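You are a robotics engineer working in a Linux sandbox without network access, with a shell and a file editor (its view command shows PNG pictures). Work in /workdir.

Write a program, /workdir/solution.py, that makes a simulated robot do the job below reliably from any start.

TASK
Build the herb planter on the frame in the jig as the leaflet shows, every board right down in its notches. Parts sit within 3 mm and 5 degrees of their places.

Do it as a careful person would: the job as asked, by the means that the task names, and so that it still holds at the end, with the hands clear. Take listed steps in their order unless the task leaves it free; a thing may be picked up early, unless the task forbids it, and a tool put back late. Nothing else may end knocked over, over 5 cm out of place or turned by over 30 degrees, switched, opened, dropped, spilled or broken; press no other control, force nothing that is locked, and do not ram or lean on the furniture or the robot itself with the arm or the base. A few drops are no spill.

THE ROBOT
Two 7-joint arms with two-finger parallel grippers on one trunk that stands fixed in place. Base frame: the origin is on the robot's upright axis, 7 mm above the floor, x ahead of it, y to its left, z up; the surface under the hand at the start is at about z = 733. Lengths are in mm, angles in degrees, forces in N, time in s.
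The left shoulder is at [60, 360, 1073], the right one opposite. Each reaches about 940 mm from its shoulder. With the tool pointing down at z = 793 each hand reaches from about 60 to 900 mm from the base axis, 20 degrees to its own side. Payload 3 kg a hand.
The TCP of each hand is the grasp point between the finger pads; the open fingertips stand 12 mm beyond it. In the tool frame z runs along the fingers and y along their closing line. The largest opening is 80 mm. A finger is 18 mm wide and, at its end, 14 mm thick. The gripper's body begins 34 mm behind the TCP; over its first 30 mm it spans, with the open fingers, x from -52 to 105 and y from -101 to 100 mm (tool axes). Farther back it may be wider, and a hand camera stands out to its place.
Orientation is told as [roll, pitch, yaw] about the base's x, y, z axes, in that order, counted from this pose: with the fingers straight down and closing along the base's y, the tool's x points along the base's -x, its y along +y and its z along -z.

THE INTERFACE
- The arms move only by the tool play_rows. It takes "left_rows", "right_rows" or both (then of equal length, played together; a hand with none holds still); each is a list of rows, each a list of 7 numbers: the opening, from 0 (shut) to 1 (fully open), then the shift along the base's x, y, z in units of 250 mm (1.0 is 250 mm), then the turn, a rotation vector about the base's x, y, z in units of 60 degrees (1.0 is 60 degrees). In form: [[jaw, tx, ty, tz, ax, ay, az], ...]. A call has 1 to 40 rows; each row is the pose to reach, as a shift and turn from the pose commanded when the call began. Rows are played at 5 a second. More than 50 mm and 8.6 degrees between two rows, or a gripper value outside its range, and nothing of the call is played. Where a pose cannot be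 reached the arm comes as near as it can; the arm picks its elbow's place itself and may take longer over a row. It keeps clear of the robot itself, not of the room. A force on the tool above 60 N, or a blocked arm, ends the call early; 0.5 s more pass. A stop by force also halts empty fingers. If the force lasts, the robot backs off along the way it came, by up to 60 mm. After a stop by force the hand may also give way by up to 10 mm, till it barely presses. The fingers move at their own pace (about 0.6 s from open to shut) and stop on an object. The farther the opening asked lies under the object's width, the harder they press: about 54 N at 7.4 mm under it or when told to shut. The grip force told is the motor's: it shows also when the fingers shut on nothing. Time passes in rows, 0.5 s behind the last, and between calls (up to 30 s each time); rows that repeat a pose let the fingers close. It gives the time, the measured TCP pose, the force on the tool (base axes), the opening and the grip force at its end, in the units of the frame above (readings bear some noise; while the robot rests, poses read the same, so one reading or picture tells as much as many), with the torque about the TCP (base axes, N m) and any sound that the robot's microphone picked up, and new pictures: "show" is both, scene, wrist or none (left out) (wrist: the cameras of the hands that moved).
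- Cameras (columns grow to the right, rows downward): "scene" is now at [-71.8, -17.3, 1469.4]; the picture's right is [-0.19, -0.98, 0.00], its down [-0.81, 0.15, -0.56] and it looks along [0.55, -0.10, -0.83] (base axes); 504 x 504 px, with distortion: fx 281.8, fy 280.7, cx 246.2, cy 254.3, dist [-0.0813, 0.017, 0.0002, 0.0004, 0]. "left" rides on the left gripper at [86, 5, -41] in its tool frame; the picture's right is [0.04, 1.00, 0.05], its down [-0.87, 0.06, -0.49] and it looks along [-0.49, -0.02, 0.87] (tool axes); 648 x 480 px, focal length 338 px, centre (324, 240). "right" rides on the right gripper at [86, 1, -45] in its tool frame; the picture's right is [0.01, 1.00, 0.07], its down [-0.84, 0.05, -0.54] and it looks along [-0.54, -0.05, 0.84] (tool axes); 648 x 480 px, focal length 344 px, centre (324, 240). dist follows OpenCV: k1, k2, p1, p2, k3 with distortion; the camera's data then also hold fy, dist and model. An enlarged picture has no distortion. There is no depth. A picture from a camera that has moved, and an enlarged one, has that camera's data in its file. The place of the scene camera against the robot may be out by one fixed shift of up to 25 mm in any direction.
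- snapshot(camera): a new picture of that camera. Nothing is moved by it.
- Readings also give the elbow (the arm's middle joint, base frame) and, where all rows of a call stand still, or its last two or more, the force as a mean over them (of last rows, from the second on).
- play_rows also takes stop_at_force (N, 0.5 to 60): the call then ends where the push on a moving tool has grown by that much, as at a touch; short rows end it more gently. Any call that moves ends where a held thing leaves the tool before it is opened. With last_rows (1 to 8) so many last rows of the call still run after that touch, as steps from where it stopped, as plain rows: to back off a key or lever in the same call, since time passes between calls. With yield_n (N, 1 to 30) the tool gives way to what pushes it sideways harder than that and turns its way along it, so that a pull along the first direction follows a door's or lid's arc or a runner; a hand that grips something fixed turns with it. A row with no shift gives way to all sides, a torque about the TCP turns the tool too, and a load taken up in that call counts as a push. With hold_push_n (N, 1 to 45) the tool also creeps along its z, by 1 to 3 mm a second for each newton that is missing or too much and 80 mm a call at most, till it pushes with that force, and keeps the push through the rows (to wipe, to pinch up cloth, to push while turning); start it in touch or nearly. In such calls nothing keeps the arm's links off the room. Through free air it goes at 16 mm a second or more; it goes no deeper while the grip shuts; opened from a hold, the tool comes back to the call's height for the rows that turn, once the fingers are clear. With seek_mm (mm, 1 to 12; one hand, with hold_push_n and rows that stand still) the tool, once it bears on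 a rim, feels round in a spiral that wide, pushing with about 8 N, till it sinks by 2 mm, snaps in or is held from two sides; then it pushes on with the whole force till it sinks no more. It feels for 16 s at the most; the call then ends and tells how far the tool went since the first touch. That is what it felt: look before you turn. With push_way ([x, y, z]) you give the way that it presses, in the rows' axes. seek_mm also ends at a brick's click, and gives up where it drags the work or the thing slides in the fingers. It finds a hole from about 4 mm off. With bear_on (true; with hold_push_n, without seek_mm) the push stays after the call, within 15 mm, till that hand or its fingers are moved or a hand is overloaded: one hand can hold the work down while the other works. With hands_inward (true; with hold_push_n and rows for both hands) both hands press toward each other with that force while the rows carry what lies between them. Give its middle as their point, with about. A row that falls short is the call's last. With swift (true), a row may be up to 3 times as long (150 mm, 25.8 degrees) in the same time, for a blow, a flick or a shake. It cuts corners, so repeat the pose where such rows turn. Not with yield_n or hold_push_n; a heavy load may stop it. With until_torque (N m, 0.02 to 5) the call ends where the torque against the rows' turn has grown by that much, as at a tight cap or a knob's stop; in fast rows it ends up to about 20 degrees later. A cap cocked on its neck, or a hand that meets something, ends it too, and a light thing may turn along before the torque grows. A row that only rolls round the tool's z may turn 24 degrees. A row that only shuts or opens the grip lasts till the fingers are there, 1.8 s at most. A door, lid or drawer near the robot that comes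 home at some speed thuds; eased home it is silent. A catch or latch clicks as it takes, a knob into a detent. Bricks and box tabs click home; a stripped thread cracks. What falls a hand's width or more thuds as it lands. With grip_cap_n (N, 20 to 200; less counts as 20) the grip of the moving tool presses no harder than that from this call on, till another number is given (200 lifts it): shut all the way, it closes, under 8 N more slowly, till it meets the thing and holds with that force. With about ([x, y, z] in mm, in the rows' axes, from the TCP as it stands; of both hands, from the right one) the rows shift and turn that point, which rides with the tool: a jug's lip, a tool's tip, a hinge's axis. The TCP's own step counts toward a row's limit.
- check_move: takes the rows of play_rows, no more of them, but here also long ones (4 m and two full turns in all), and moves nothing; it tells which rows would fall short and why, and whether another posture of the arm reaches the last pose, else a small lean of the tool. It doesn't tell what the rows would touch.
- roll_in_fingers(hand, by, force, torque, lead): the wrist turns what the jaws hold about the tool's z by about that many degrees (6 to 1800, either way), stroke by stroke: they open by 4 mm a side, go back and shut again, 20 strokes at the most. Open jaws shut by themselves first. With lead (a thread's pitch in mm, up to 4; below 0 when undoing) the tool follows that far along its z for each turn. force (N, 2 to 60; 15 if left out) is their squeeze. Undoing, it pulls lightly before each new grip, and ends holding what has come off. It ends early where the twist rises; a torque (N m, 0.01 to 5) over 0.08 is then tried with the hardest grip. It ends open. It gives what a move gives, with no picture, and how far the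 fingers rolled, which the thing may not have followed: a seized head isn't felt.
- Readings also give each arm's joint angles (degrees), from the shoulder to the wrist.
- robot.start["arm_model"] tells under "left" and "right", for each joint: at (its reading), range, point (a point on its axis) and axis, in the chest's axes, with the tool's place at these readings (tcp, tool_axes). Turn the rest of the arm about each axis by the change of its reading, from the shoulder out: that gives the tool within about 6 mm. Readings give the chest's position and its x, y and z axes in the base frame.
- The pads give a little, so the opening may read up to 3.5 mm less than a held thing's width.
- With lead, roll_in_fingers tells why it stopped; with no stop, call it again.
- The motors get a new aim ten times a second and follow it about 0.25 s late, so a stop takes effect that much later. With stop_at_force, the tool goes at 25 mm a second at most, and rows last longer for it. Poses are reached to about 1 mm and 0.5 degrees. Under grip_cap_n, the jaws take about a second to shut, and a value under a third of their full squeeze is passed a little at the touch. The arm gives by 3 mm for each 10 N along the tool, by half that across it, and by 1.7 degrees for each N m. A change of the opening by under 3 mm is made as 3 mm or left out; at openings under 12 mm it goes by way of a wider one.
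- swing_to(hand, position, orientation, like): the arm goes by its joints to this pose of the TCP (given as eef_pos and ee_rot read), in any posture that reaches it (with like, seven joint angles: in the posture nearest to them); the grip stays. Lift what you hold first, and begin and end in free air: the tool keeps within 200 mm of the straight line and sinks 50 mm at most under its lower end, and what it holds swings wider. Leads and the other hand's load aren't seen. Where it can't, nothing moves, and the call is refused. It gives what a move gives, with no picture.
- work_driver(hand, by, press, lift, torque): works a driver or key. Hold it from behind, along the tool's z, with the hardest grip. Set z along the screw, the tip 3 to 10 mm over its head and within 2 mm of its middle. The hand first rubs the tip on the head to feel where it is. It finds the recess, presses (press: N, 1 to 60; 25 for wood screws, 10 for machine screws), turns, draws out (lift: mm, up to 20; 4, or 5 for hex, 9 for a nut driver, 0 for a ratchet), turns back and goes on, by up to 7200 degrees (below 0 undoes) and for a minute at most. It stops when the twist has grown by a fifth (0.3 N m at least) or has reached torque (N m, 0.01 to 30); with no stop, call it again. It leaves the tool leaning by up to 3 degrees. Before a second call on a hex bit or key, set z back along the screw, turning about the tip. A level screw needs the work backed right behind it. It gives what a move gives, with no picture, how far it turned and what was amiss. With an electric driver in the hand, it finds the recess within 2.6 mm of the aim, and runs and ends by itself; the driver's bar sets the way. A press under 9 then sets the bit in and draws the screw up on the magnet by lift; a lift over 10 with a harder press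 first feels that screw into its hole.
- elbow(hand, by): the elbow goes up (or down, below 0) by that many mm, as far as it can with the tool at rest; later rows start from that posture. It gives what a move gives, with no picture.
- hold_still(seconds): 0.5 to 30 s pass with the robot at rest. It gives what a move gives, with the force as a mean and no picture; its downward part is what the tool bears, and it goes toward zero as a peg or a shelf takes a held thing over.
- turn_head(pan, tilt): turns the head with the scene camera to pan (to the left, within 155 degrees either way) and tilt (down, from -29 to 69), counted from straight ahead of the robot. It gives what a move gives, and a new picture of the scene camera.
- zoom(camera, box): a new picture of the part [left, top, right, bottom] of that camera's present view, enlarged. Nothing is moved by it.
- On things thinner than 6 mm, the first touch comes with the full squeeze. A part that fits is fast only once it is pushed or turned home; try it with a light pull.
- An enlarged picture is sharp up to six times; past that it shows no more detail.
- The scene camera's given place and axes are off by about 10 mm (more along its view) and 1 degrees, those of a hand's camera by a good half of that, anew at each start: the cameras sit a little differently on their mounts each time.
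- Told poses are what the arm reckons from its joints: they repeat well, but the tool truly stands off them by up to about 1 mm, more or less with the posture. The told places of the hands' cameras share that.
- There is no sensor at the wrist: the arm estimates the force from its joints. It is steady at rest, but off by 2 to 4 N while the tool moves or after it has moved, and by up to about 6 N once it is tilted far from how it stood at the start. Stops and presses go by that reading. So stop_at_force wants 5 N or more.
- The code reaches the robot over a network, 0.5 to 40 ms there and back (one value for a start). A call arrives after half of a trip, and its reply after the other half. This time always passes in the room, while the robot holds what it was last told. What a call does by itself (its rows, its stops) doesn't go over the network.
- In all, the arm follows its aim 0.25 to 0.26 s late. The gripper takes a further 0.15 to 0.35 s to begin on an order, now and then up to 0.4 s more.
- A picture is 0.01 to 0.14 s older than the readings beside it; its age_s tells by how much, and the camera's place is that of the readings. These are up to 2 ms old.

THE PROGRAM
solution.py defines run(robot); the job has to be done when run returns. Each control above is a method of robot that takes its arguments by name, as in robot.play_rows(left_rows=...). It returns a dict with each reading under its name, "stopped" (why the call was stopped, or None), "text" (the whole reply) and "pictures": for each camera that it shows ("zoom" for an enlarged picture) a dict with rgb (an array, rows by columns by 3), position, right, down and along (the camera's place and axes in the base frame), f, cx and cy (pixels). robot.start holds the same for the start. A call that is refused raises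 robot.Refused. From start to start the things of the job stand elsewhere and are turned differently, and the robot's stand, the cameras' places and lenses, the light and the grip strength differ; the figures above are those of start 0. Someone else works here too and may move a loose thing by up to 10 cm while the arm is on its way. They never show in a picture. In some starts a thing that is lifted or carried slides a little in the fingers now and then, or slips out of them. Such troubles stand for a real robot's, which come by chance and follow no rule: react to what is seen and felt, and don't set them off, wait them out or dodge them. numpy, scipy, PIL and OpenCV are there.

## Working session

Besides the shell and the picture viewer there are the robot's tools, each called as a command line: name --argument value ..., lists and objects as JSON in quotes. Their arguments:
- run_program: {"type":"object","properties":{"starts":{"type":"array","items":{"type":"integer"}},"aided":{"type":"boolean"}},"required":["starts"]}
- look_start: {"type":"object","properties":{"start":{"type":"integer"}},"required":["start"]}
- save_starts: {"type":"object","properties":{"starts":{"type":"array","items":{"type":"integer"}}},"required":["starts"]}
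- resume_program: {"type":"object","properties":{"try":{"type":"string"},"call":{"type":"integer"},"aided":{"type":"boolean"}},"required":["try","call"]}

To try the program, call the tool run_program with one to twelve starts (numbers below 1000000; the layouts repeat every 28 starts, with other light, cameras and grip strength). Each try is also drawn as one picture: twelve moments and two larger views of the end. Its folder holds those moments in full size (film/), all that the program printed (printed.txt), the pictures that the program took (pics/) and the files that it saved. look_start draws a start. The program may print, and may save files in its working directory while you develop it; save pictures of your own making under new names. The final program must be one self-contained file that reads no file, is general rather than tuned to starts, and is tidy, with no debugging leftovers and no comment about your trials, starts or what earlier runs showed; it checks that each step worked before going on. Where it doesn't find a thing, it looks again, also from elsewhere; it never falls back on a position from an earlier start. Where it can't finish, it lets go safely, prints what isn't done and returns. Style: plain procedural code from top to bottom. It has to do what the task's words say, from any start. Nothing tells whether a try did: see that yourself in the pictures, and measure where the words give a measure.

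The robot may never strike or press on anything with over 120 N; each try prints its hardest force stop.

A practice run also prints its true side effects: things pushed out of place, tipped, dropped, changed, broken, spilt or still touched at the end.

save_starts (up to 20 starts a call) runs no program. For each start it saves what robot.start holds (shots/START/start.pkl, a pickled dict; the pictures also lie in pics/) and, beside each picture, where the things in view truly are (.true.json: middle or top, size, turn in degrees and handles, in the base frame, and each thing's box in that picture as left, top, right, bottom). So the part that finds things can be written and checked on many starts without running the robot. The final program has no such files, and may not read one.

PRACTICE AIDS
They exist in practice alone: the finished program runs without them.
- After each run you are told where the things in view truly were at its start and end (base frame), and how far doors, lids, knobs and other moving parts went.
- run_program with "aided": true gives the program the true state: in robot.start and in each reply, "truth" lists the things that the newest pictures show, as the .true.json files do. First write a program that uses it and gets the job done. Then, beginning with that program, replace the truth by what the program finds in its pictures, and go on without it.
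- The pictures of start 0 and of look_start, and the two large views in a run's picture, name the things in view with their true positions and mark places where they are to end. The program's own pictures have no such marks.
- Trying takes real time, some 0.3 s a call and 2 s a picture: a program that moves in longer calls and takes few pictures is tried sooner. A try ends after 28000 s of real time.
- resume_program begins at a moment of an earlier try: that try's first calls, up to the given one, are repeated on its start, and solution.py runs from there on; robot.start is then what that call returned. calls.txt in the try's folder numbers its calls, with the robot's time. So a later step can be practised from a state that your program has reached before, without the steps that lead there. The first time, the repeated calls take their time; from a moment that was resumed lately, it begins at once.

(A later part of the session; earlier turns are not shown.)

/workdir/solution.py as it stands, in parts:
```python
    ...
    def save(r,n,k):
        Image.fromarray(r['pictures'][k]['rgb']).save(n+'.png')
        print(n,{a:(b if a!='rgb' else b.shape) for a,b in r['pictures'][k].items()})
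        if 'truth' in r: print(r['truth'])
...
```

run_program --starts '[0]' --aided true

```text
start 0: the program ran to its end; ended at 10 s after 10 calls; force stops 0; side effects: none; picture: runs/002_start0/film.png
truly, at the start (base frame, mm): floor slat middle [843.0, -562.0, 741.0], turned -6.0 degrees; floor slat middle [803.0, -471.0, 741.0], turned -100.0 degrees; floor slat middle [589.0, -722.0, 741.0], turned -35.0 degrees; long notched board middle [516.0, -618.0, 754.0], turned 177.0 degrees; long notched board middle [658.0, 30.0, 754.0], turned -12.0 degrees; short notched board middle [639.0, -377.0, 740.0], turned -9.0 degrees; short notched board middle [600.0, -431.0, 754.0], turned -13.0 degrees; long notched board middle [668.0, 69.0, 754.0], turned -7.0 degrees; long notched board middle [622.0, 119.0, 754.0], turned -6.0 degrees; short notched board middle [442.0, -440.0, 740.0], turned 75.0 degrees; short notched board middle [565.0, -496.0, 754.0], turned -3.0 degrees; long notched board middle [660.0, -15.0, 754.0], turned -5.0 degrees; long notched board middle [603.0, 267.0, 754.0], turned -167.0 degrees; short notched board middle [632.0, -576.0, 754.0], turned -10.0 degrees; short notched board middle [346.0, -146.0, 754.0], turned 74.0 degrees; dowelled strip middle [717.0, 173.0, 751.0], turned 163.0 degrees
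truly, at the end (base frame, mm): floor slat middle [843.0, -562.0, 741.0], turned -6.0 degrees; floor slat middle [803.0, -471.0, 741.0], turned -100.0 degrees; floor slat middle [589.0, -722.0, 741.0], turned -35.0 degrees; long notched board middle [516.0, -618.0, 754.0], turned 177.0 degrees; long notched board middle [658.0, 30.0, 754.0], turned -12.0 degrees; short notched board middle [639.0, -377.0, 740.0], turned -9.0 degrees; short notched board middle [600.0, -431.0, 754.0], turned -13.0 degrees; long notched board middle [668.0, 69.0, 754.0], turned -7.0 degrees; long notched board middle [622.0, 119.0, 754.0], turned -6.0 degrees; short notched board middle [442.0, -440.0, 740.0], turned 75.0 degrees; short notched board middle [565.0, -496.0, 754.0], turned -3.0 degrees; long notched board middle [660.0, -15.0, 754.0], turned -5.0 degrees; long notched board middle [603.0, 267.0, 754.0], turned -167.0 degrees; short notched board middle [632.0, -576.0, 754.0], turned -10.0 degrees; short notched board middle [346.0, -146.0, 754.0], turned 74.0 degrees; dowelled strip middle [717.0, 173.0, 751.0], turned 163.0 degrees
, -0.5615]), 'along': array([ 0.5518, -0.1042, -0.8275]), 'f': 1946.0, 'cx': 476.9, 'cy': 1391.7, 'age_s': 0.054, 'rgb': (504, 504, 3)}
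[{'name': 'floor slat', 'centre': [843.0, -562.0, 741.0], 'size': [97.0, 42.0, 17.0], 'yaw': -6.0, 'tilt': 0, 'foot_top_z': [733.0, 750.0]}, {'name': 'floor slat', 'centre': [803.0, -471.0, 741.0], 'size': [97.0, 42.0, 17.0], 'yaw': -100.0, 'tilt': 0, 'foot_top_z': [733.0, 750.0]}, {'name': 'floor slat', 'centre': [589.0, -722.0, 741.0], 'size': [97.0, 42.0, 17.0], 'yaw': -35.0, 'tilt': 0, 'foot_top_z': [733.0, 750.0]}, {'name': 'long notched board', 'centre': [516.0, -618.0, 754.0], 'size': [253.0, 15.0, 42.0], 'yaw': 177.0, 'tilt': 0, 'foot_top_z': [733.0, 774.0]}, {'name': 'long notched board', 'centre': [658.0, 30.0, 754.0], 'size': [253.0, 15.0, 42.0], 'yaw': -12.0, 'tilt': 0, 'foot_top_z': [733.0, 774.0]}, {'name': 'short notched board', 'centre': [639.0, -377.0, 740.0], 'size': [169.0, 15.0, 42.0], 'yaw': -9.0, 'tilt': 90, 'foot_top_z': [733.0, 748.0]}, {'name': 'short notched board', 'centre': [600.0, -431.0, 754.0], 'size': [169.0, 15.0, 42.0], 'yaw': -13.0, 'tilt': 0, 'foot_top_z': [733.0, 774.0]}, {'name': 'long notched board', 'centre': [668.0, 69.0, 754.0], 'size': [253.0, 15.0, 42.0], 'yaw': -7.0, 'tilt': 0, 'foot_top_z': [733.0, 774.0]}, {'name': 'long notched board', 'centre': [622.0, 119.0, 754.0], 'size': [253.0, 15.0, 42.0], 'yaw': -6.0, 'tilt': 0, 'foot_top_z': [733.0, 774.0]}, {'name': 'short notched board', 'centre': [442.0, -440.0, 740.0], 'size': [169.0, 15.0, 42.0], 'yaw': 75.0, 'tilt': 90, 'foot_top_z': [733.0, 748.0]}, {'name': 'short notched board', 'centre': [565.0, -496.0, 754.0], 'size': [169.0, 15.0, 42.0], 'yaw': -3.0, 'tilt': 0, 'foot_top_z': [733.0, 774.0]}, {'name': 'long notched board', 'centre': [660.0, -15.0, 754.0], 'size': [253.0, 15.0, 42.0], 'yaw': -5.0, 'tilt': 0, 'foot_top_z': [733.0, 774.0]}, {'name': 'long notched board', 'centre':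 [603.0, 267.0, 754.0], 'size': [253.0, 15.0, 42.0], 'yaw': -167.0, 'tilt': 0, 'foot_top_z': [733.0, 774.0]}, {'name': 'short notched board', 'centre': [632.0, -576.0, 754.0], 'size': [169.0, 15.0, 42.0], 'yaw': -10.0, 'tilt': 0, 'foot_top_z': [733.0, 774.0]}, {'name': 'short notched board', 'centre': [346.0, -146.0, 754.0], 'size': [169.0, 15.0, 42.0], 'yaw': 74.0, 'tilt': 0, 'foot_top_z': [733.0, 774.0]}, {'name': 'dowelled strip', 'centre': [717.0, 173.0, 751.0], 'size': [253.0, 15.0, 36.0], 'yaw': 163.0, 'tilt': 0, 'foot_top_z': [733.0, 769.0]}]
```

```bash
cd /workdir; ls -R runs | head -60; grep -v "^\[{'name" runs/002_start0/printed.txt | cut -c1-400 | head -60; cat runs/002_start0/calls.txt
```

```text
runs:
002_start0

runs/002_start0:
calls.txt
film
film.png
jig.png
jigz.png
leaf.png
pics
printed.txt
sc.png
scz.png
scz1.png
solution.py

runs/002_start0/film:
00_0s.png
01_0s.png
02_7s.png
03_7s.png
04_7s.png
05_7s.png
06_10s.png
07_10s.png
08_10s.png
09_10s.png
10_10s.png
11_10s.png

runs/002_start0/pics:
000_left.json
000_left.png
000_right.json
000_right.png
000_scene.json
000_scene.png
003_right.json
003_right.png
004_zoom.json
004_zoom.png
007_right.json
007_right.png
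009_scene.json
009_scene.png
010_zoom.json
010_zoom.png
011_zoom.json
011_zoom.png
['Refused', '__class__', '__copy__', '__deepcopy__', '__delattr__', '__dict__', '__dir__', '__doc__', '__eq__', '__firstlineno__', '__format__', '__ge__', '__getattr__', '__getattribute__', '__getstate__', '__gt__', '__hash__', '__init__', '__init_subclass__', '__le__', '__lt__', '__module__', '__ne__', '__new__', '__reduce__', '__reduce_ex__', '__repr__', '__setattr__', '__sizeof__', '__static_at
time: 4.4
left_eef_pos: [400.8, 399.2, 1050.2]
left_ee_rot: [0.1, 0.1, -0.1]
left_wrist_force: [0.5, 0.6, -0.4]
left_moment: [-0.18, 0.11, 0.05]
left_gripper_width: 80.0
left_gripper_force: 0.1
left_joint angles: [-4.4, -35.9, -2.0, 155.9, -1.5, 60.2, -5.4]
left_elbow: [-58.9, 354.1, 1377.1]
right_eef_pos: [619.4, -215.3, 900.0]
right_ee_rot: [0.2, 25.1, 0.1]
right_wrist_force: [1.2, 0.7, 0.2]
right_moment: [0.01, 0.08, -0.06]
right_gripper_width: 80.0
right_gripper_force: 0.1
right_joint angles: [14.9, 30.9, -2.4, 98.1, 6.8, 75.7, 9.3]
right_elbow: [285.9, -304.0, 1301.9]
chest position: [0.1, -0.2, 1073.0]
chest axes: [[1.0, 0.0001, 0.0], [-0.0001, 1.0, 0.0002], [0.0, -0.0002, 1.0]]
head pan, tilt: [-10.7, 55.8]
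jig {'position': array([ 561. , -212.7,  976.9]), 'right': array([-0.041 ,  0.9976, -0.055 ]), 'down': array([0.9902, 0.0479, 0.1316]), 'along': array([ 0.1339, -0.0491, -0.9897]), 'f': 343.7, 'cx': 324.0, 'cy': 240.0, 'age_s': 0.034, 'rgb': (480, 648, 3)}
jigz {'position': array([ 560.9, -212.4,  977.2]), 'right': array([-0.0409,  0.9976, -0.055 ]), 'down': array([0.99  , 0.0479, 0.133 ]), 'along': array([ 0.1352, -0.049 , -0.9896]), 'f': 687.4, 'cx': 324.0, 'cy': 240.0, 'age_s': 0.037, 'rgb': (480, 648, 3)}
time: 7.0
left_eef_pos: [400.7, 399.4, 1050.0]
left_ee_rot: [0.1, 0.1, -0.1]
left_wrist_force: [0.6, 0.6, -1.2]
left_moment: [-0.07, 0.17, 0.17]
left_gripper_width: 80.0
left_gripper_force: 0.0
left_joint angles: [-4.4, -35.9, -2.0, 155.9, -1.5, 60.2, -5.4]
left_elbow: [-58.9, 354.1, 1377.1]
right_eef_pos: [760.1, -229.9, 979.9]
right_ee_rot: [-0.1, -34.9, 0.0]
right_wrist_force: [0.8, -2.1, -0.9]
right_moment: [0.13, 0.25, -0.02]
right_gripper_width: 80.0
right_gripper_force: 0.0
right_joint angles: [49.5, 30.8, -38.5, 111.6, 35.5, 11.8, -12.1]
right_elbow: [240.1, -227.9, 1311.0]
chest position: [0.0, -0.0, 1073.0]
chest axes: [[1.0, 0.0, 0.0], [0.0, 1.0, 0.0], [0.0, 0.0, 1.0]]
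head pan, tilt: [-10.7, 55.8]
leaf {'position': array([ 664.2, -227.1,  967.8]), 'right': array([ 0.0296,  0.9974, -0.0645]), 'down': array([0.3816, 0.0484, 0.923 ]), 'along': array([ 0.9238, -0.052 , -0.3792]), 'f': 343.7, 'cx': 324.0, 'cy': 240.0, 'age_s': 0.05, 'rgb': (480, 648, 3)}
sc {'position': array([ -71.9,  -17.3, 1469.4]), 'right': array([-0.1857, -0.9826,  0.    ]), 'down': array([-0.8131,  0.1537, -0.5615]), 'along': array([ 0.5517, -0.1043, -0.8275]), 'f': 281.8, 'cx': 246.2, 'cy': 254.3, 'fy': 280.7, 'dist': array([-0.0813,  0.017 ,  0.0002,  0.0004,  0.    ]), 'model': 'radial', 'age_s': 0.024, 'rgb': (504, 504, 3)}
scz {'position': array([ -71.9,  -17.4, 1469.4]), 'right': array([-0.1856, -0.9826,  0.    ]), 'down': array([-0.8131,  0.1536, -0.5616]), 'along': array([ 0.5518, -0.1042, -0.8274]), 'f': 970.0, 'cx': 238.3, 'cy': 759.0, 'age_s': 0.027, 'rgb': (504, 504, 3)}
scz1 {'position': array([ -71.8,  -17.3, 1469.4]), 'right': array([-0.1856, -0.9826,  0.    ]), 'down': array([-0.8131,  0.1536, -0.5615]), 'along': array([ 0.5518, -0.1042, -0.8275]), 'f': 1946.0, 'cx': 476.9, 'cy': 1391.7, 'age_s': 0.054, 'rgb': (504, 504, 3)}
1 2.3 s swing_to
2 4.4 s swing_to
3 4.5 s snapshot
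4 4.6 s zoom
5 7.0 s swing_to
6 7.0 s snapshot
7 9.6 s swing_to
8 9.7 s snapshot
9 9.8 s zoom
10 10.0 s zoom
```

View /workdir/runs/002_start0/film.png

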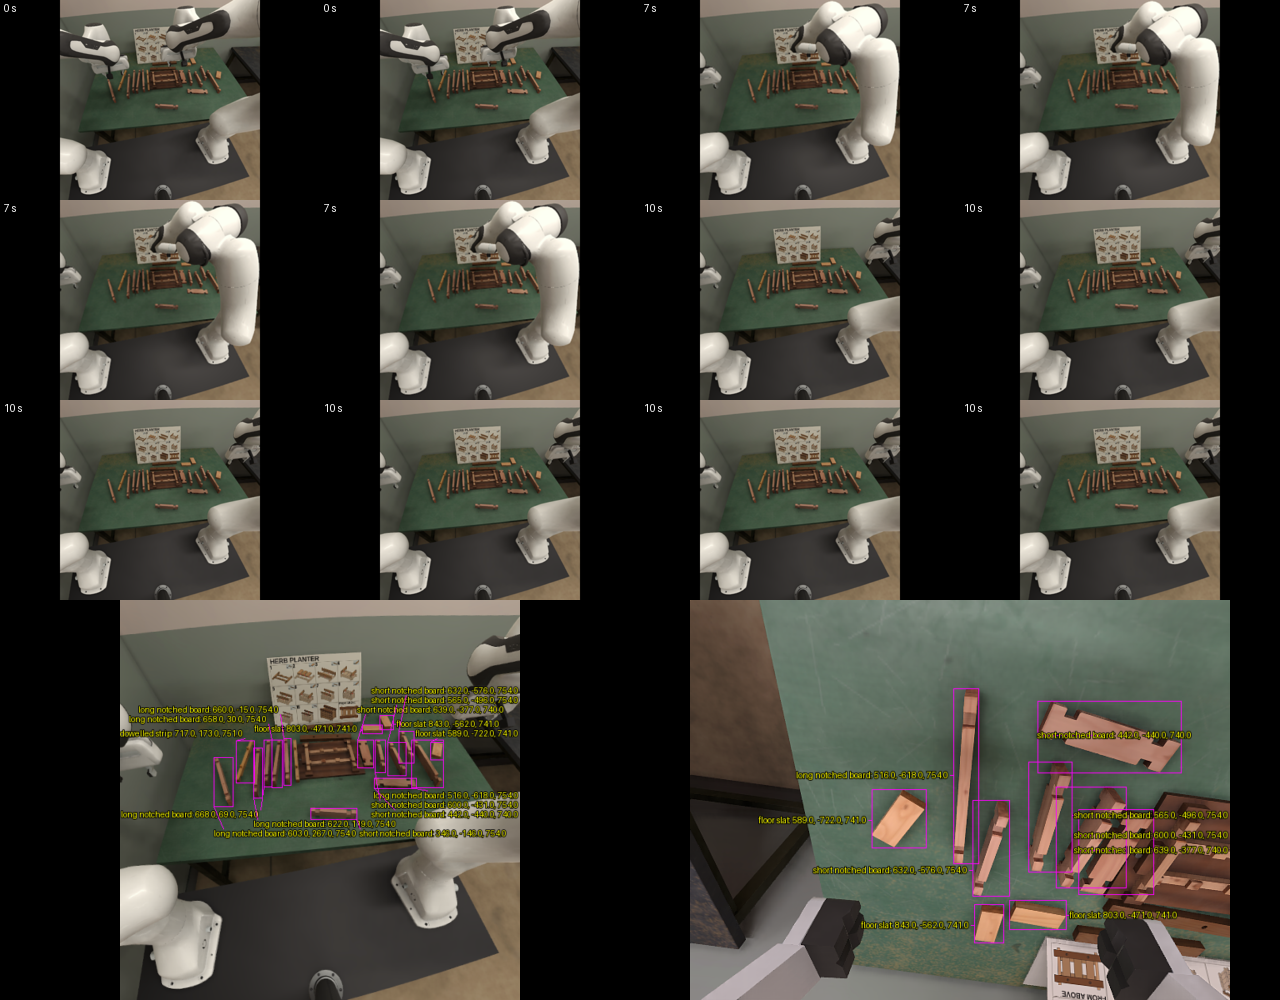

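```bash
cd /workdir; python3 -c "
from PIL import Image
W=Image.new('RGB',(1296*1+0,960))
d='runs/002_start0/'
W.paste(Image.open(d+'jig.png').rotate(180),(0,0))
W.paste(Image.open(d+'jigz.png').rotate(180),(648,0))
W.paste(Image.open(d+'leaf.png').rotate(180),(0,480))
W.paste(Image.open(d+'scz.png'),(648,480))
W.save('pics/a.png')"
```

```text
(no output)
```

View /workdir/pics/a.png

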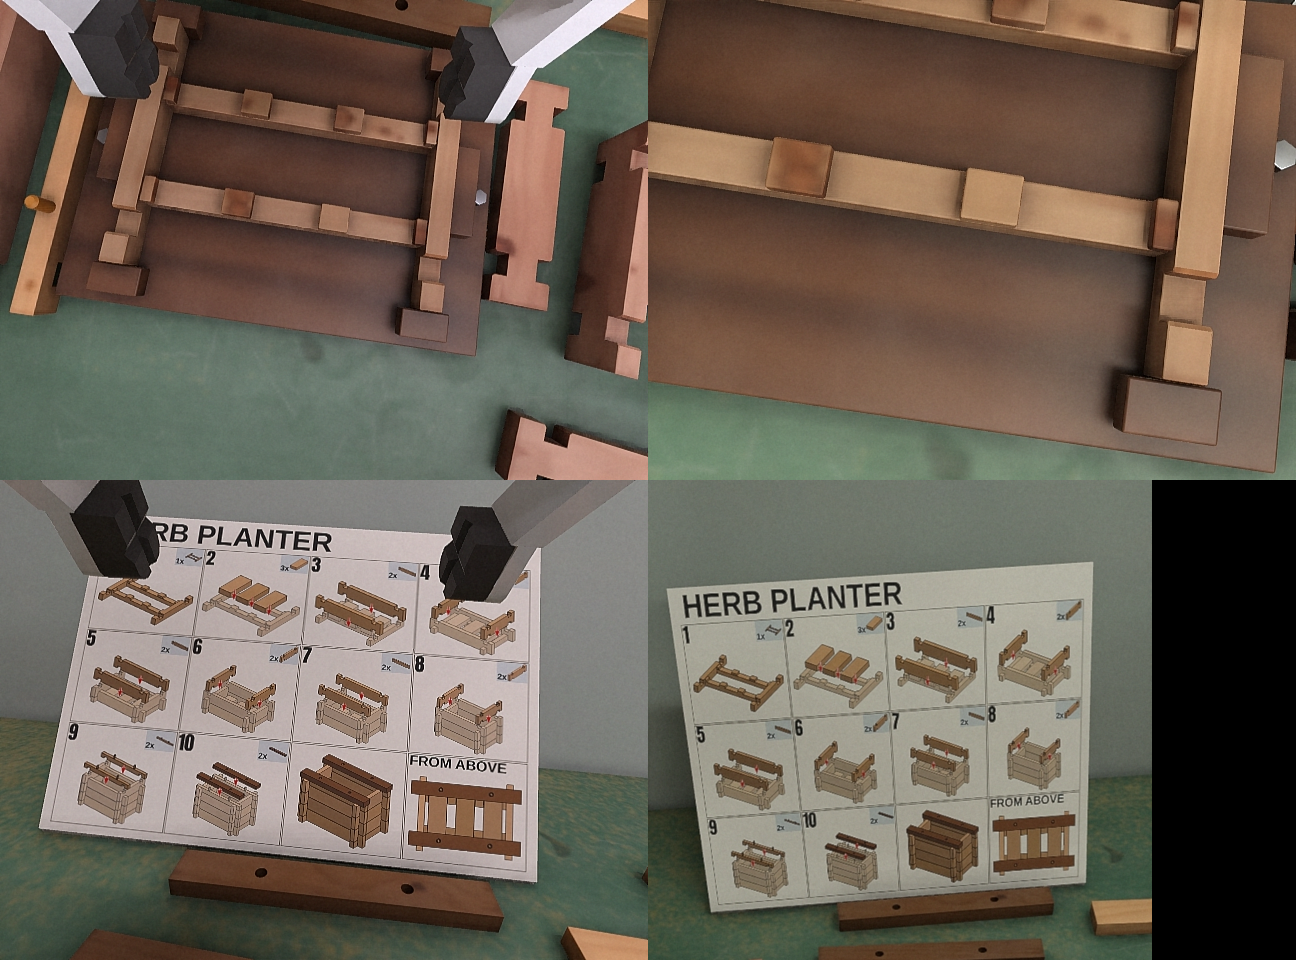

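```bash
cd /workdir; cat > solution.py <<'EOF'
import numpy as np, pickle
from PIL import Image
def run(robot):
    out={}
    def save(r,n,k):
        Image.fromarray(r['pictures'][k]['rgb']).save(n+'.png')
        out[n]=r['pictures'][k]
    r=robot.swing_to(hand='left',position=[400,400,1050],orientation=[0,0,0])
    r=robot.swing_to(hand='right',position=[760,-230,1010],orientation=[0,-35,0])
    save(robot.snapshot(camera='right'),'leaf','right')
    for i,(x,y) in enumerate([(100,40),(350,40),(100,160),(350,160),(100,260),(350,260)]):
        save(robot.zoom(camera='right',box=[x,y,x+250,y+185]),f'l{i}','zoom')
    views=[([520,-200,930],[0,25,0]),([480,-200,830],[0,-10,0]),([420,-440,860],[0,30,0]),([560,-60,860],[0,0,0]),([560,-150,840],[0,-15,60]),([720,-200,900],[0,25,0]),([760,-500,880],[0,20,0]),([280,-146,810],[0,-20,-10])]
    for i,(p,o) in enumerate(views):
        try:
            robot.swing_to(hand='right',position=[p[0],p[1],p[2]+60],orientation=o)
            robot.swing_to(hand='right',position=p,orientation=o)
        except robot.Refused as e:
            print(i,e); continue
        save(robot.snapshot(camera='right'),f'v{i}','right')
    pickle.dump(out,open('pics.pkl','wb'))
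EOF
```

```text
(no output)
```

run_program --starts '[0]' --aided true

```text
start 0: the program ran to its end; ended at 39 s after 33 calls; force stops 0; side effects: none; picture: runs/003_start0/film.png
truly, at the start (base frame, mm): floor slat middle [843.0, -562.0, 741.0], turned -6.0 degrees; floor slat middle [803.0, -471.0, 741.0], turned -100.0 degrees; floor slat middle [589.0, -722.0, 741.0], turned -35.0 degrees; long notched board middle [516.0, -618.0, 754.0], turned 177.0 degrees; long notched board middle [658.0, 30.0, 754.0], turned -12.0 degrees; short notched board middle [639.0, -377.0, 740.0], turned -9.0 degrees; short notched board middle [600.0, -431.0, 754.0], turned -13.0 degrees; long notched board middle [668.0, 69.0, 754.0], turned -7.0 degrees; long notched board middle [622.0, 119.0, 754.0], turned -6.0 degrees; short notched board middle [442.0, -440.0, 740.0], turned 75.0 degrees; short notched board middle [565.0, -496.0, 754.0], turned -3.0 degrees; long notched board middle [660.0, -15.0, 754.0], turned -5.0 degrees; long notched board middle [603.0, 267.0, 754.0], turned -167.0 degrees; short notched board middle [632.0, -576.0, 754.0], turned -10.0 degrees; short notched board middle [346.0, -146.0, 754.0], turned 74.0 degrees; dowelled strip middle [717.0, 173.0, 751.0], turned 163.0 degrees
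truly, at the end (base frame, mm): floor slat middle [803.0, -471.0, 741.0], turned -100.0 degrees; long notched board middle [516.0, -618.0, 754.0], turned 177.0 degrees; long notched board middle [658.0, 30.0, 754.0], turned -12.0 degrees; short notched board middle [639.0, -377.0, 740.0], turned -9.0 degrees; short notched board middle [600.0, -431.0, 754.0], turned -13.0 degrees; long notched board middle [668.0, 69.0, 754.0], turned -7.0 degrees; long notched board middle [622.0, 119.0, 754.0], turned -6.0 degrees; short notched board middle [442.0, -440.0, 740.0], turned 75.0 degrees; short notched board middle [565.0, -496.0, 754.0], turned -3.0 degrees; long notched board middle [660.0, -15.0, 754.0], turned -5.0 degrees; long notched board middle [603.0, 267.0, 754.0], turned -167.0 degrees; short notched board middle [632.0, -576.0, 754.0], turned -10.0 degrees; short notched board middle [346.0, -146.0, 754.0], turned 74.0 degrees; dowelled strip middle [717.0, 173.0, 751.0], turned 163.0 degrees; dowelled strip middle [663.0, -56.0, 751.0], turned 174.0 degrees; dark cap rail middle [786.0, -223.0, 741.0], turned -100.0 degrees
```

```bash
cd /workdir; cat > mont.py <<'EOF'
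import sys
from PIL import Image
def mont(files,out,cols=3,rot=0,scale=1):
    ims=[Image.open(f).convert('RGB').rotate(rot) if isinstance(f,str) else Image.fromarray(f).rotate(rot) for f in files]
    if scale!=1: ims=[i.resize((int(i.width*scale),int(i.height*scale)),Image.LANCZOS) for i in ims]
    w=max(i.width for i in ims);h=max(i.height for i in ims)
    W=Image.new('RGB',(w*min(cols,len(ims)),h*((len(ims)+cols-1)//cols)))
    for k,i in enumerate(ims): W.paste(i,((k%cols)*w,(k//cols)*h))
    W.save(out)
if __name__=='__main__':
    mont(sys.argv[4:],sys.argv[1],int(sys.argv[2]),int(sys.argv[3]))
EOF
python3 mont.py pics/a.png 3 180 runs/003_start0/l[0-5].png; python3 mont.py pics/b.png 3 180 runs/003_start0/v*.png
```

```text
(no output)
```

View /workdir/pics/a.png

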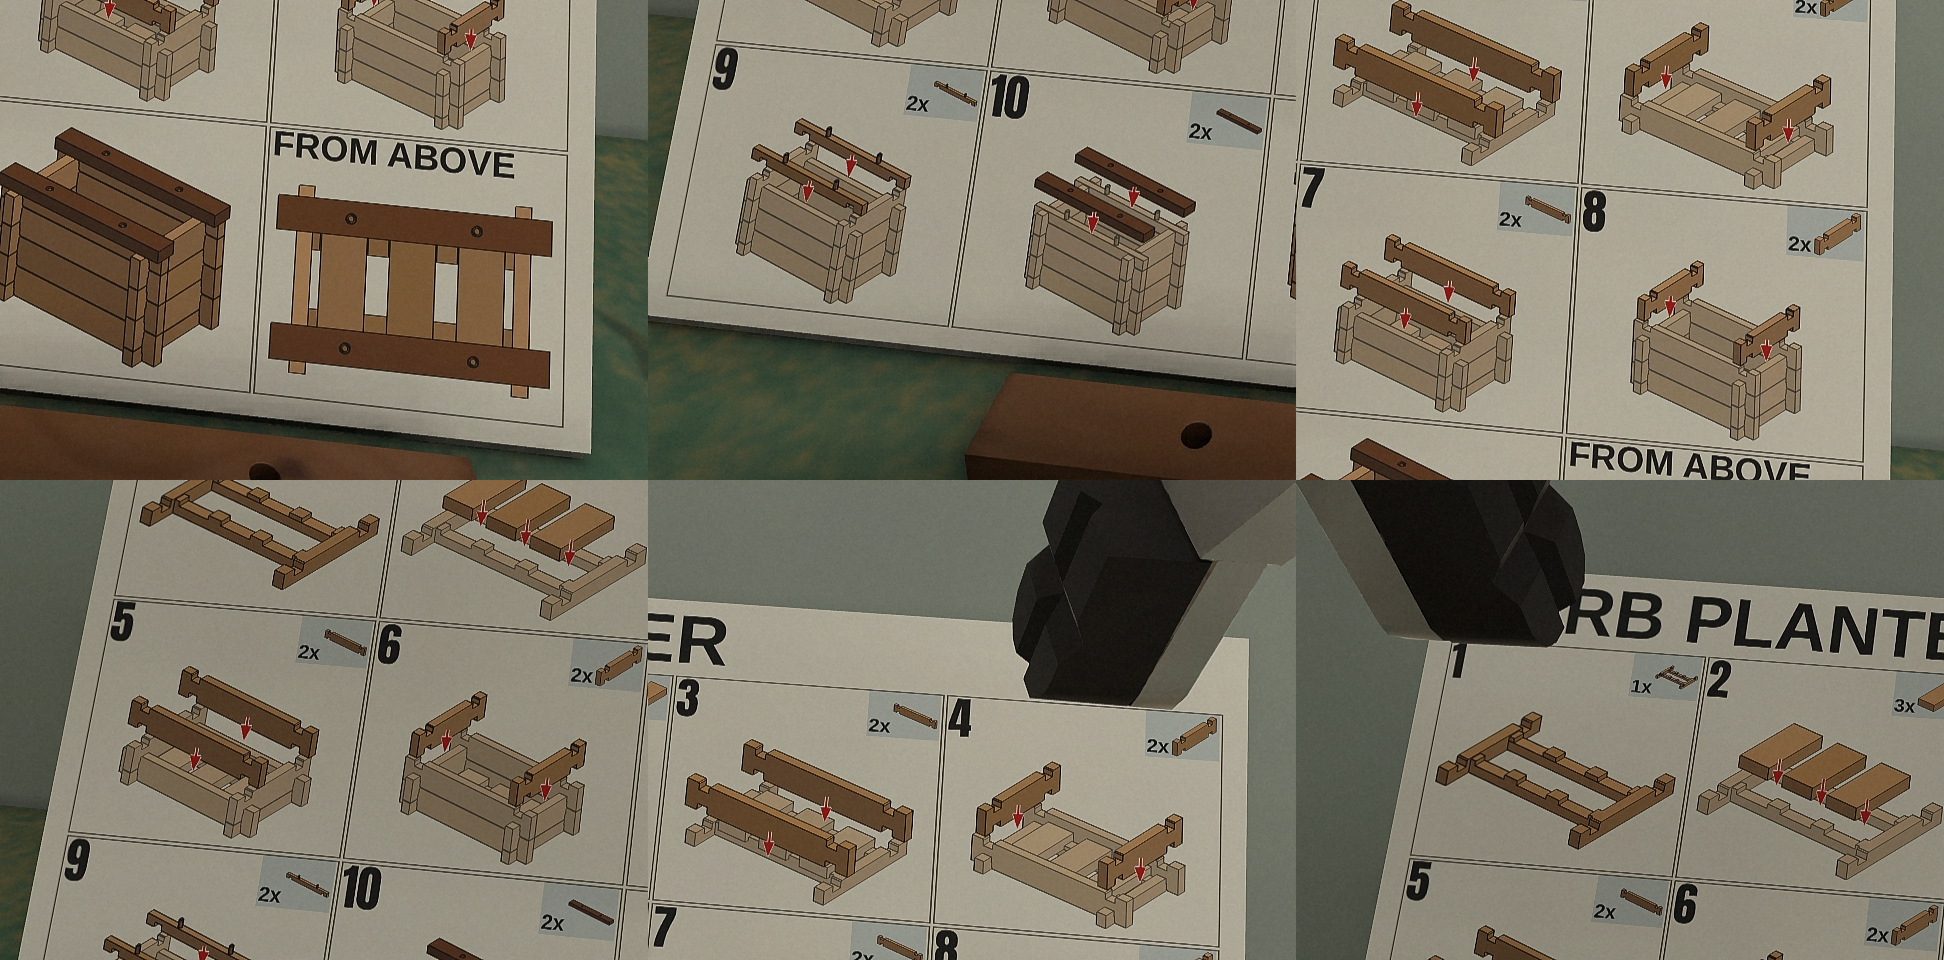

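View /workdir/pics/b.png

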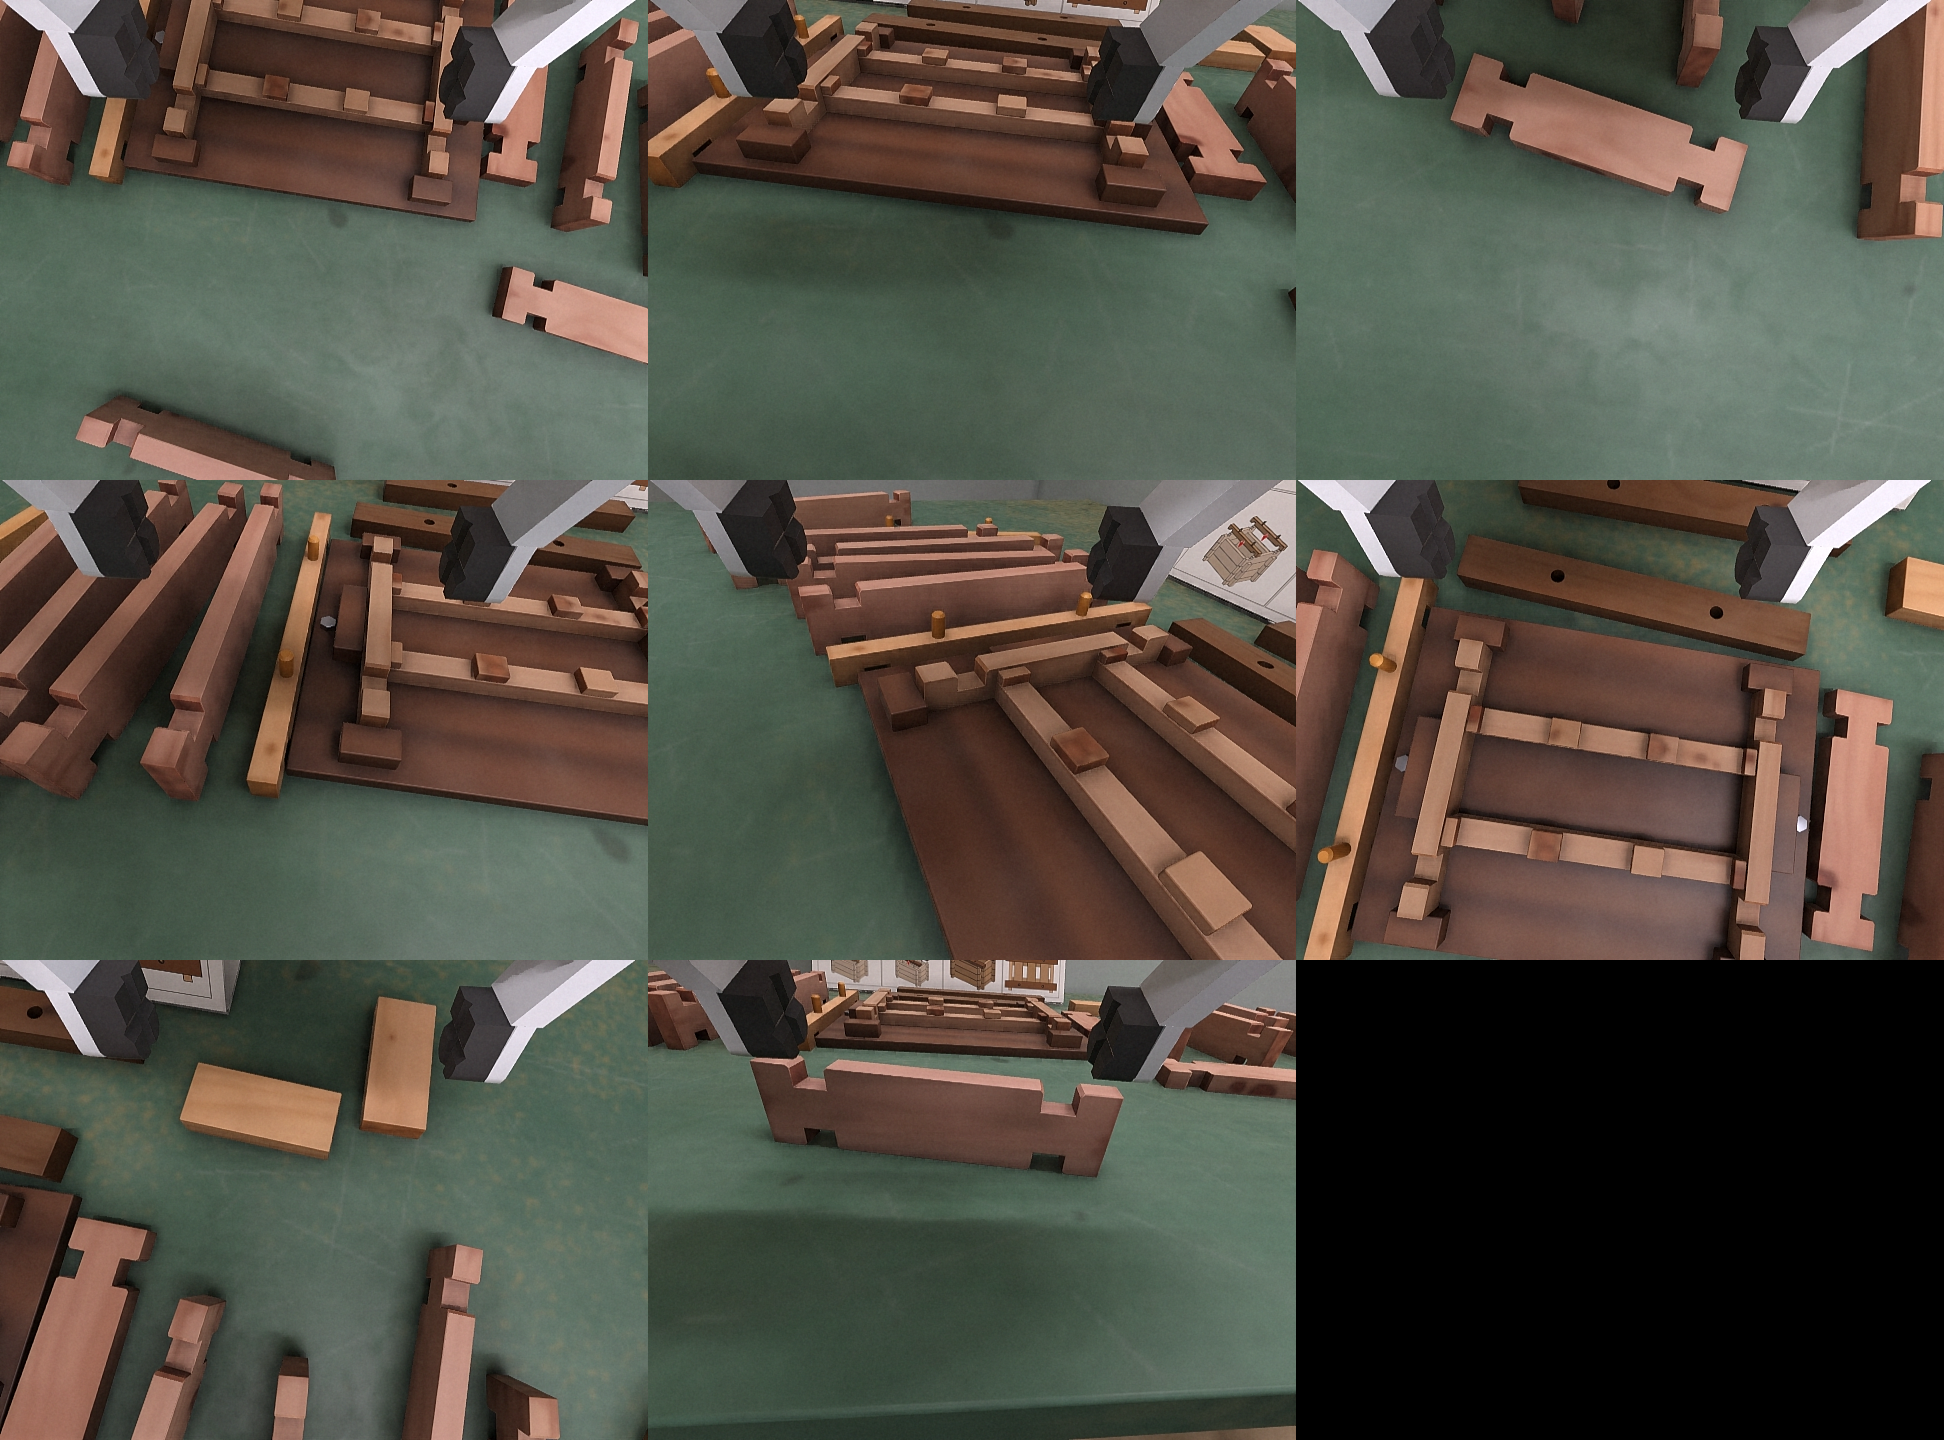

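```bash
cd /workdir; python3 -c "
import json,pickle,collections,numpy as np
for s in range(20):
    d={}
    for c in ['scene','left','right']:
        t=json.load(open(f'shots/{s}/pics/000_{c}.true.json'))
        for th in t['things']:
            d[(th['name'],tuple(th['centre']))]=th
    sz={th['name']:th['size'] for th in d.values()}
    p=pickle.load(open(f'shots/{s}/start.pkl','rb'))
    fl=collections.Counter((th['name'][:5],th['tilt']) for th in d.values() if th['tilt'])
    far=max(min(np.hypot(th['centre'][0]-60,th['centre'][1]-y) for y in(360,-360)) for th in d.values())
    C=np.array([th['centre'] for th in d.values()])
    print(s,[[int(a) for a in sz[k]] for k in sorted(sz)],th['foot_top_z'][0],dict(fl),int(far),C.min(0)[:2],C.max(0)[:2],[('dist' in p['pictures'][c],p['pictures'][c]['f']) for c in('left','right')],p['head pan, tilt'],p['chest position'][2])
"
```

```text
0 [[253, 15, 36], [97, 42, 17], [253, 15, 42], [169, 15, 42]] 733.0 {('short', 90): 2} 808 [ 346. -722.] [843. 267.] [(False, 338.0), (False, 343.7)] [-10.7, 55.8] 1073.0
1 [[258, 15, 37], [99, 43, 17], [258, 15, 42], [172, 15, 42]] 731.0 {('short', 90): 1} 773 [ 388. -744.] [799. 173.] [(False, 386.9), (False, 394.3)] [-8.6, 51.3] 1073.1
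2 [[232, 14, 33], [89, 39, 15], [232, 14, 38], [154, 14, 38]] 737.0 {('long ', 90): 1, ('short', 90): 1} 857 [ 470. -694.] [909. 263.] [(False, 368.4), (False, 331.0)] [-9.5, 43.5] 1073.0
3 [[231, 13, 33], [89, 39, 15], [231, 13, 38], [154, 13, 38]] 734.0 {('long ', 90): 1} 843 [ 524. -648.] [903. 305.] [(False, 322.5), (False, 346.3)] [-7.7, 41.8] 1073.0
4 [[232, 14, 33], [89, 39, 15], [232, 14, 38], [154, 14, 38]] 747.0 {('long ', 90): 3, ('short', 90): 2} 856 [ 486. -712.] [911. 309.] [(False, 340.9), (False, 350.6)] [-6.7, 44.7] 1072.9
5 [[237, 14, 34], [91, 39, 16], [237, 14, 39], [158, 14, 39]] 742.0 {('long ', 90): 1, ('short', 90): 1} 844 [ 370. -573.] [897. 376.] [(False, 338.1), (False, 360.8)] [-8.1, 49.1] 1073.1
6 [[243, 14, 35], [93, 40, 16], [243, 14, 40], [162, 14, 40]] 733.0 {('short', 90): 2, ('long ', 90): 1} 771 [ 372. -599.] [828. 410.] [(False, 377.5), (False, 319.3)] [-7.9, 50.0] 1072.9
7 [[243, 14, 35], [93, 41, 16], [243, 14, 40], [162, 14, 40]] 749.0 {('long ', 90): 2, ('short', 90): 2} 863 [ 500. -791.] [856. 124.] [(False, 315.8), (False, 390.9)] [-16.2, 37.1] 1073.2
8 [[231, 13, 33], [88, 38, 15], [231, 13, 38], [154, 13, 38]] 738.0 {('short', 90): 2, ('long ', 90): 1} 717 [ 381. -672.] [774. 296.] [(False, 362.8), (False, 350.7)] [-14.6, 49.8] 1073.0
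9 [[234, 14, 33], [90, 39, 16], [234, 14, 38], [156, 14, 38]] 735.0 {('short', 90): 2, ('long ', 90): 1} 817 [ 375. -669.] [877. 310.] [(False, 376.9), (False, 375.7)] [-15.4, 47.7] 1072.9
10 [[234, 14, 33], [90, 39, 16], [234, 14, 38], [156, 14, 38]] 733.0 {('short', 90): 2, ('long ', 90): 1} 855 [ 397. -400.] [903. 506.] [(False, 385.5), (False, 339.0)] [5.8, 51.6] 1073.1
11 [[229, 13, 33], [88, 38, 15], [229, 13, 38], [153, 13, 38]] 742.0 {('long ', 90): 1, ('short', 90): 2} 841 [ 400. -753.] [897. 270.] [(False, 392.7), (False, 375.7)] [-12.3, 56.0] 1073.0
12 [[230, 13, 33], [88, 38, 15], [230, 13, 38], [153, 13, 38]] 746.0 {('long ', 90): 2, ('short', 90): 2} 735 [ 473. -619.] [793. 406.] [(False, 393.0), (False, 381.1)] [-8.0, 49.0] 1073.0
13 [[222, 13, 32], [85, 37, 15], [222, 13, 36], [148, 13, 36]] 734.0 {('long ', 90): 3, ('short', 90): 2} 870 [ 438. -571.] [929. 421.] [(False, 347.8), (False, 350.3)] [-6.8, 46.8] 1072.9
14 [[231, 13, 33], [88, 38, 15], [231, 13, 38], [154, 13, 38]] 734.0 {('long ', 90): 1, ('short', 90): 1} 858 [ 418. -756.] [914. 244.] [(False, 353.1), (False, 328.4)] [-13.3, 54.3] 1073.1
15 [[258, 15, 37], [99, 43, 17], [258, 15, 42], [172, 15, 42]] 748.0 {('short', 90): 1} 792 [ 440. -663.] [846. 409.] [(False, 328.6), (False, 345.7)] [-7.5, 47.3] 1073.0
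16 [[241, 14, 34], [92, 40, 16], [241, 14, 39], [160, 14, 39]] 733.0 {('short', 90): 2, ('long ', 90): 1} 764 [ 367. -632.] [819. 280.] [(False, 383.2), (False, 386.6)] [-12.2, 51.1] 1073.1
17 [[225, 13, 32], [86, 38, 15], [225, 13, 37], [150, 13, 37]] 734.0 {('long ', 90): 3, ('short', 90): 2} 882 [ 400. -661.] [940. 360.] [(False, 358.2), (False, 368.8)] [-8.4, 47.9] 1073.1
18 [[226, 13, 32], [87, 38, 15], [226, 13, 37], [151, 13, 37]] 745.0 {('long ', 90): 3, ('short', 90): 1} 879 [ 400. -583.] [939. 391.] [(False, 372.5), (False, 331.8)] [-0.7, 52.0] 1073.0
19 [[231, 13, 33], [89, 39, 15], [231, 13, 38], [154, 13, 38]] 732.0 {('long ', 90): 4, ('short', 90): 1} 801 [ 430. -614.] [839. 417.] [(False, 377.7), (False, 359.7)] [-2.5, 53.8] 1073.0
```

```bash
cd /workdir; cat > solution.py <<'EOF'
import numpy as np, pickle, time
from scipy.spatial.transform import Rotation as Rot
R0=np.diag([-1.,1,-1])
def Rof(rpy): return Rot.from_euler('xyz',rpy,degrees=True).as_matrix()@R0
def run(robot):
    out={}
    st={'r':robot.start}
    def save(n,k,**kw):
        t=time.time()
        r=robot.zoom(camera=k,**kw) if kw else robot.snapshot(camera=k)
        p=dict(r['pictures']['zoom' if kw else k]); p['read']={a:b for a,b in r.items() if a not in('pictures','text')}
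        out[n]=p
        print('pic',n,round(time.time()-t,2))
    def go(h,p,o,jaw=1):
        r=st['r']; p0=np.array(r[h+'_eef_pos']); Ra=Rof(r[h+'_ee_rot'])
        w=Rot.from_matrix(Rof(o)@Ra.T).as_rotvec(degrees=True); d=np.array(p)-p0
        n=int(max(np.linalg.norm(d)/45,np.linalg.norm(w)/8))+1
        rows=[[jaw,*(d*k/n/250),*(w*k/n/60)] for k in range(1,n+1)]
        t=time.time()
        c=robot.check_move(**{h+'_rows':rows})
        t1=time.time()
        st['r']=r=robot.play_rows(**{h+'_rows':rows})
        print(h,p,o,n,'real',round(t1-t,2),round(time.time()-t1,2),r['time'],r['stopped'],r[h+'_eef_pos'],r[h+'_ee_rot'],r[h+'_joint angles'],{k:v for k,v in c.items() if k!='truth'})
    go('left',[450,250,1000],[-60,0,0])
    go('right',[520,-100,1000],[0,0,0])
    go('left',[520,200,1000],[0,-60,-90])
    save('g0','left')
    go('right',[520,-100,1000],[0,0,90])
    save('g1','left')
    go('right',[520,-100,1000],[0,0,90],0.3)
    save('g2','left')
    save('g2z','left',box=[162,100,486,340])
    save('own3','right')
    go('right',[520,-100,1000],[0,0,180],0)
    save('g3','left')
    save('own0','right')
    go('right',[520,-100,1000],[0,0,180],0.3)
    save('g3z','left',box=[162,100,486,340])
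    go('right',[520,-100,1000],[0,0,90],0.3)
    go('right',[520,-100,1000],[70,0,0],0.3)
    save('g4','left')
    save('s4','scene')
    print(robot.check_move(right_rows=[[1,0,k*.1,0,0,0,0] for k in range(1,13)])['text'])
    print(robot.check_move(right_rows=[[1,k*.3,0,0,0,0,0] for k in range(1,13)])['text'])
    pickle.dump(out,open('pics.pkl','wb'))
EOF
```

```text
(no output)
```

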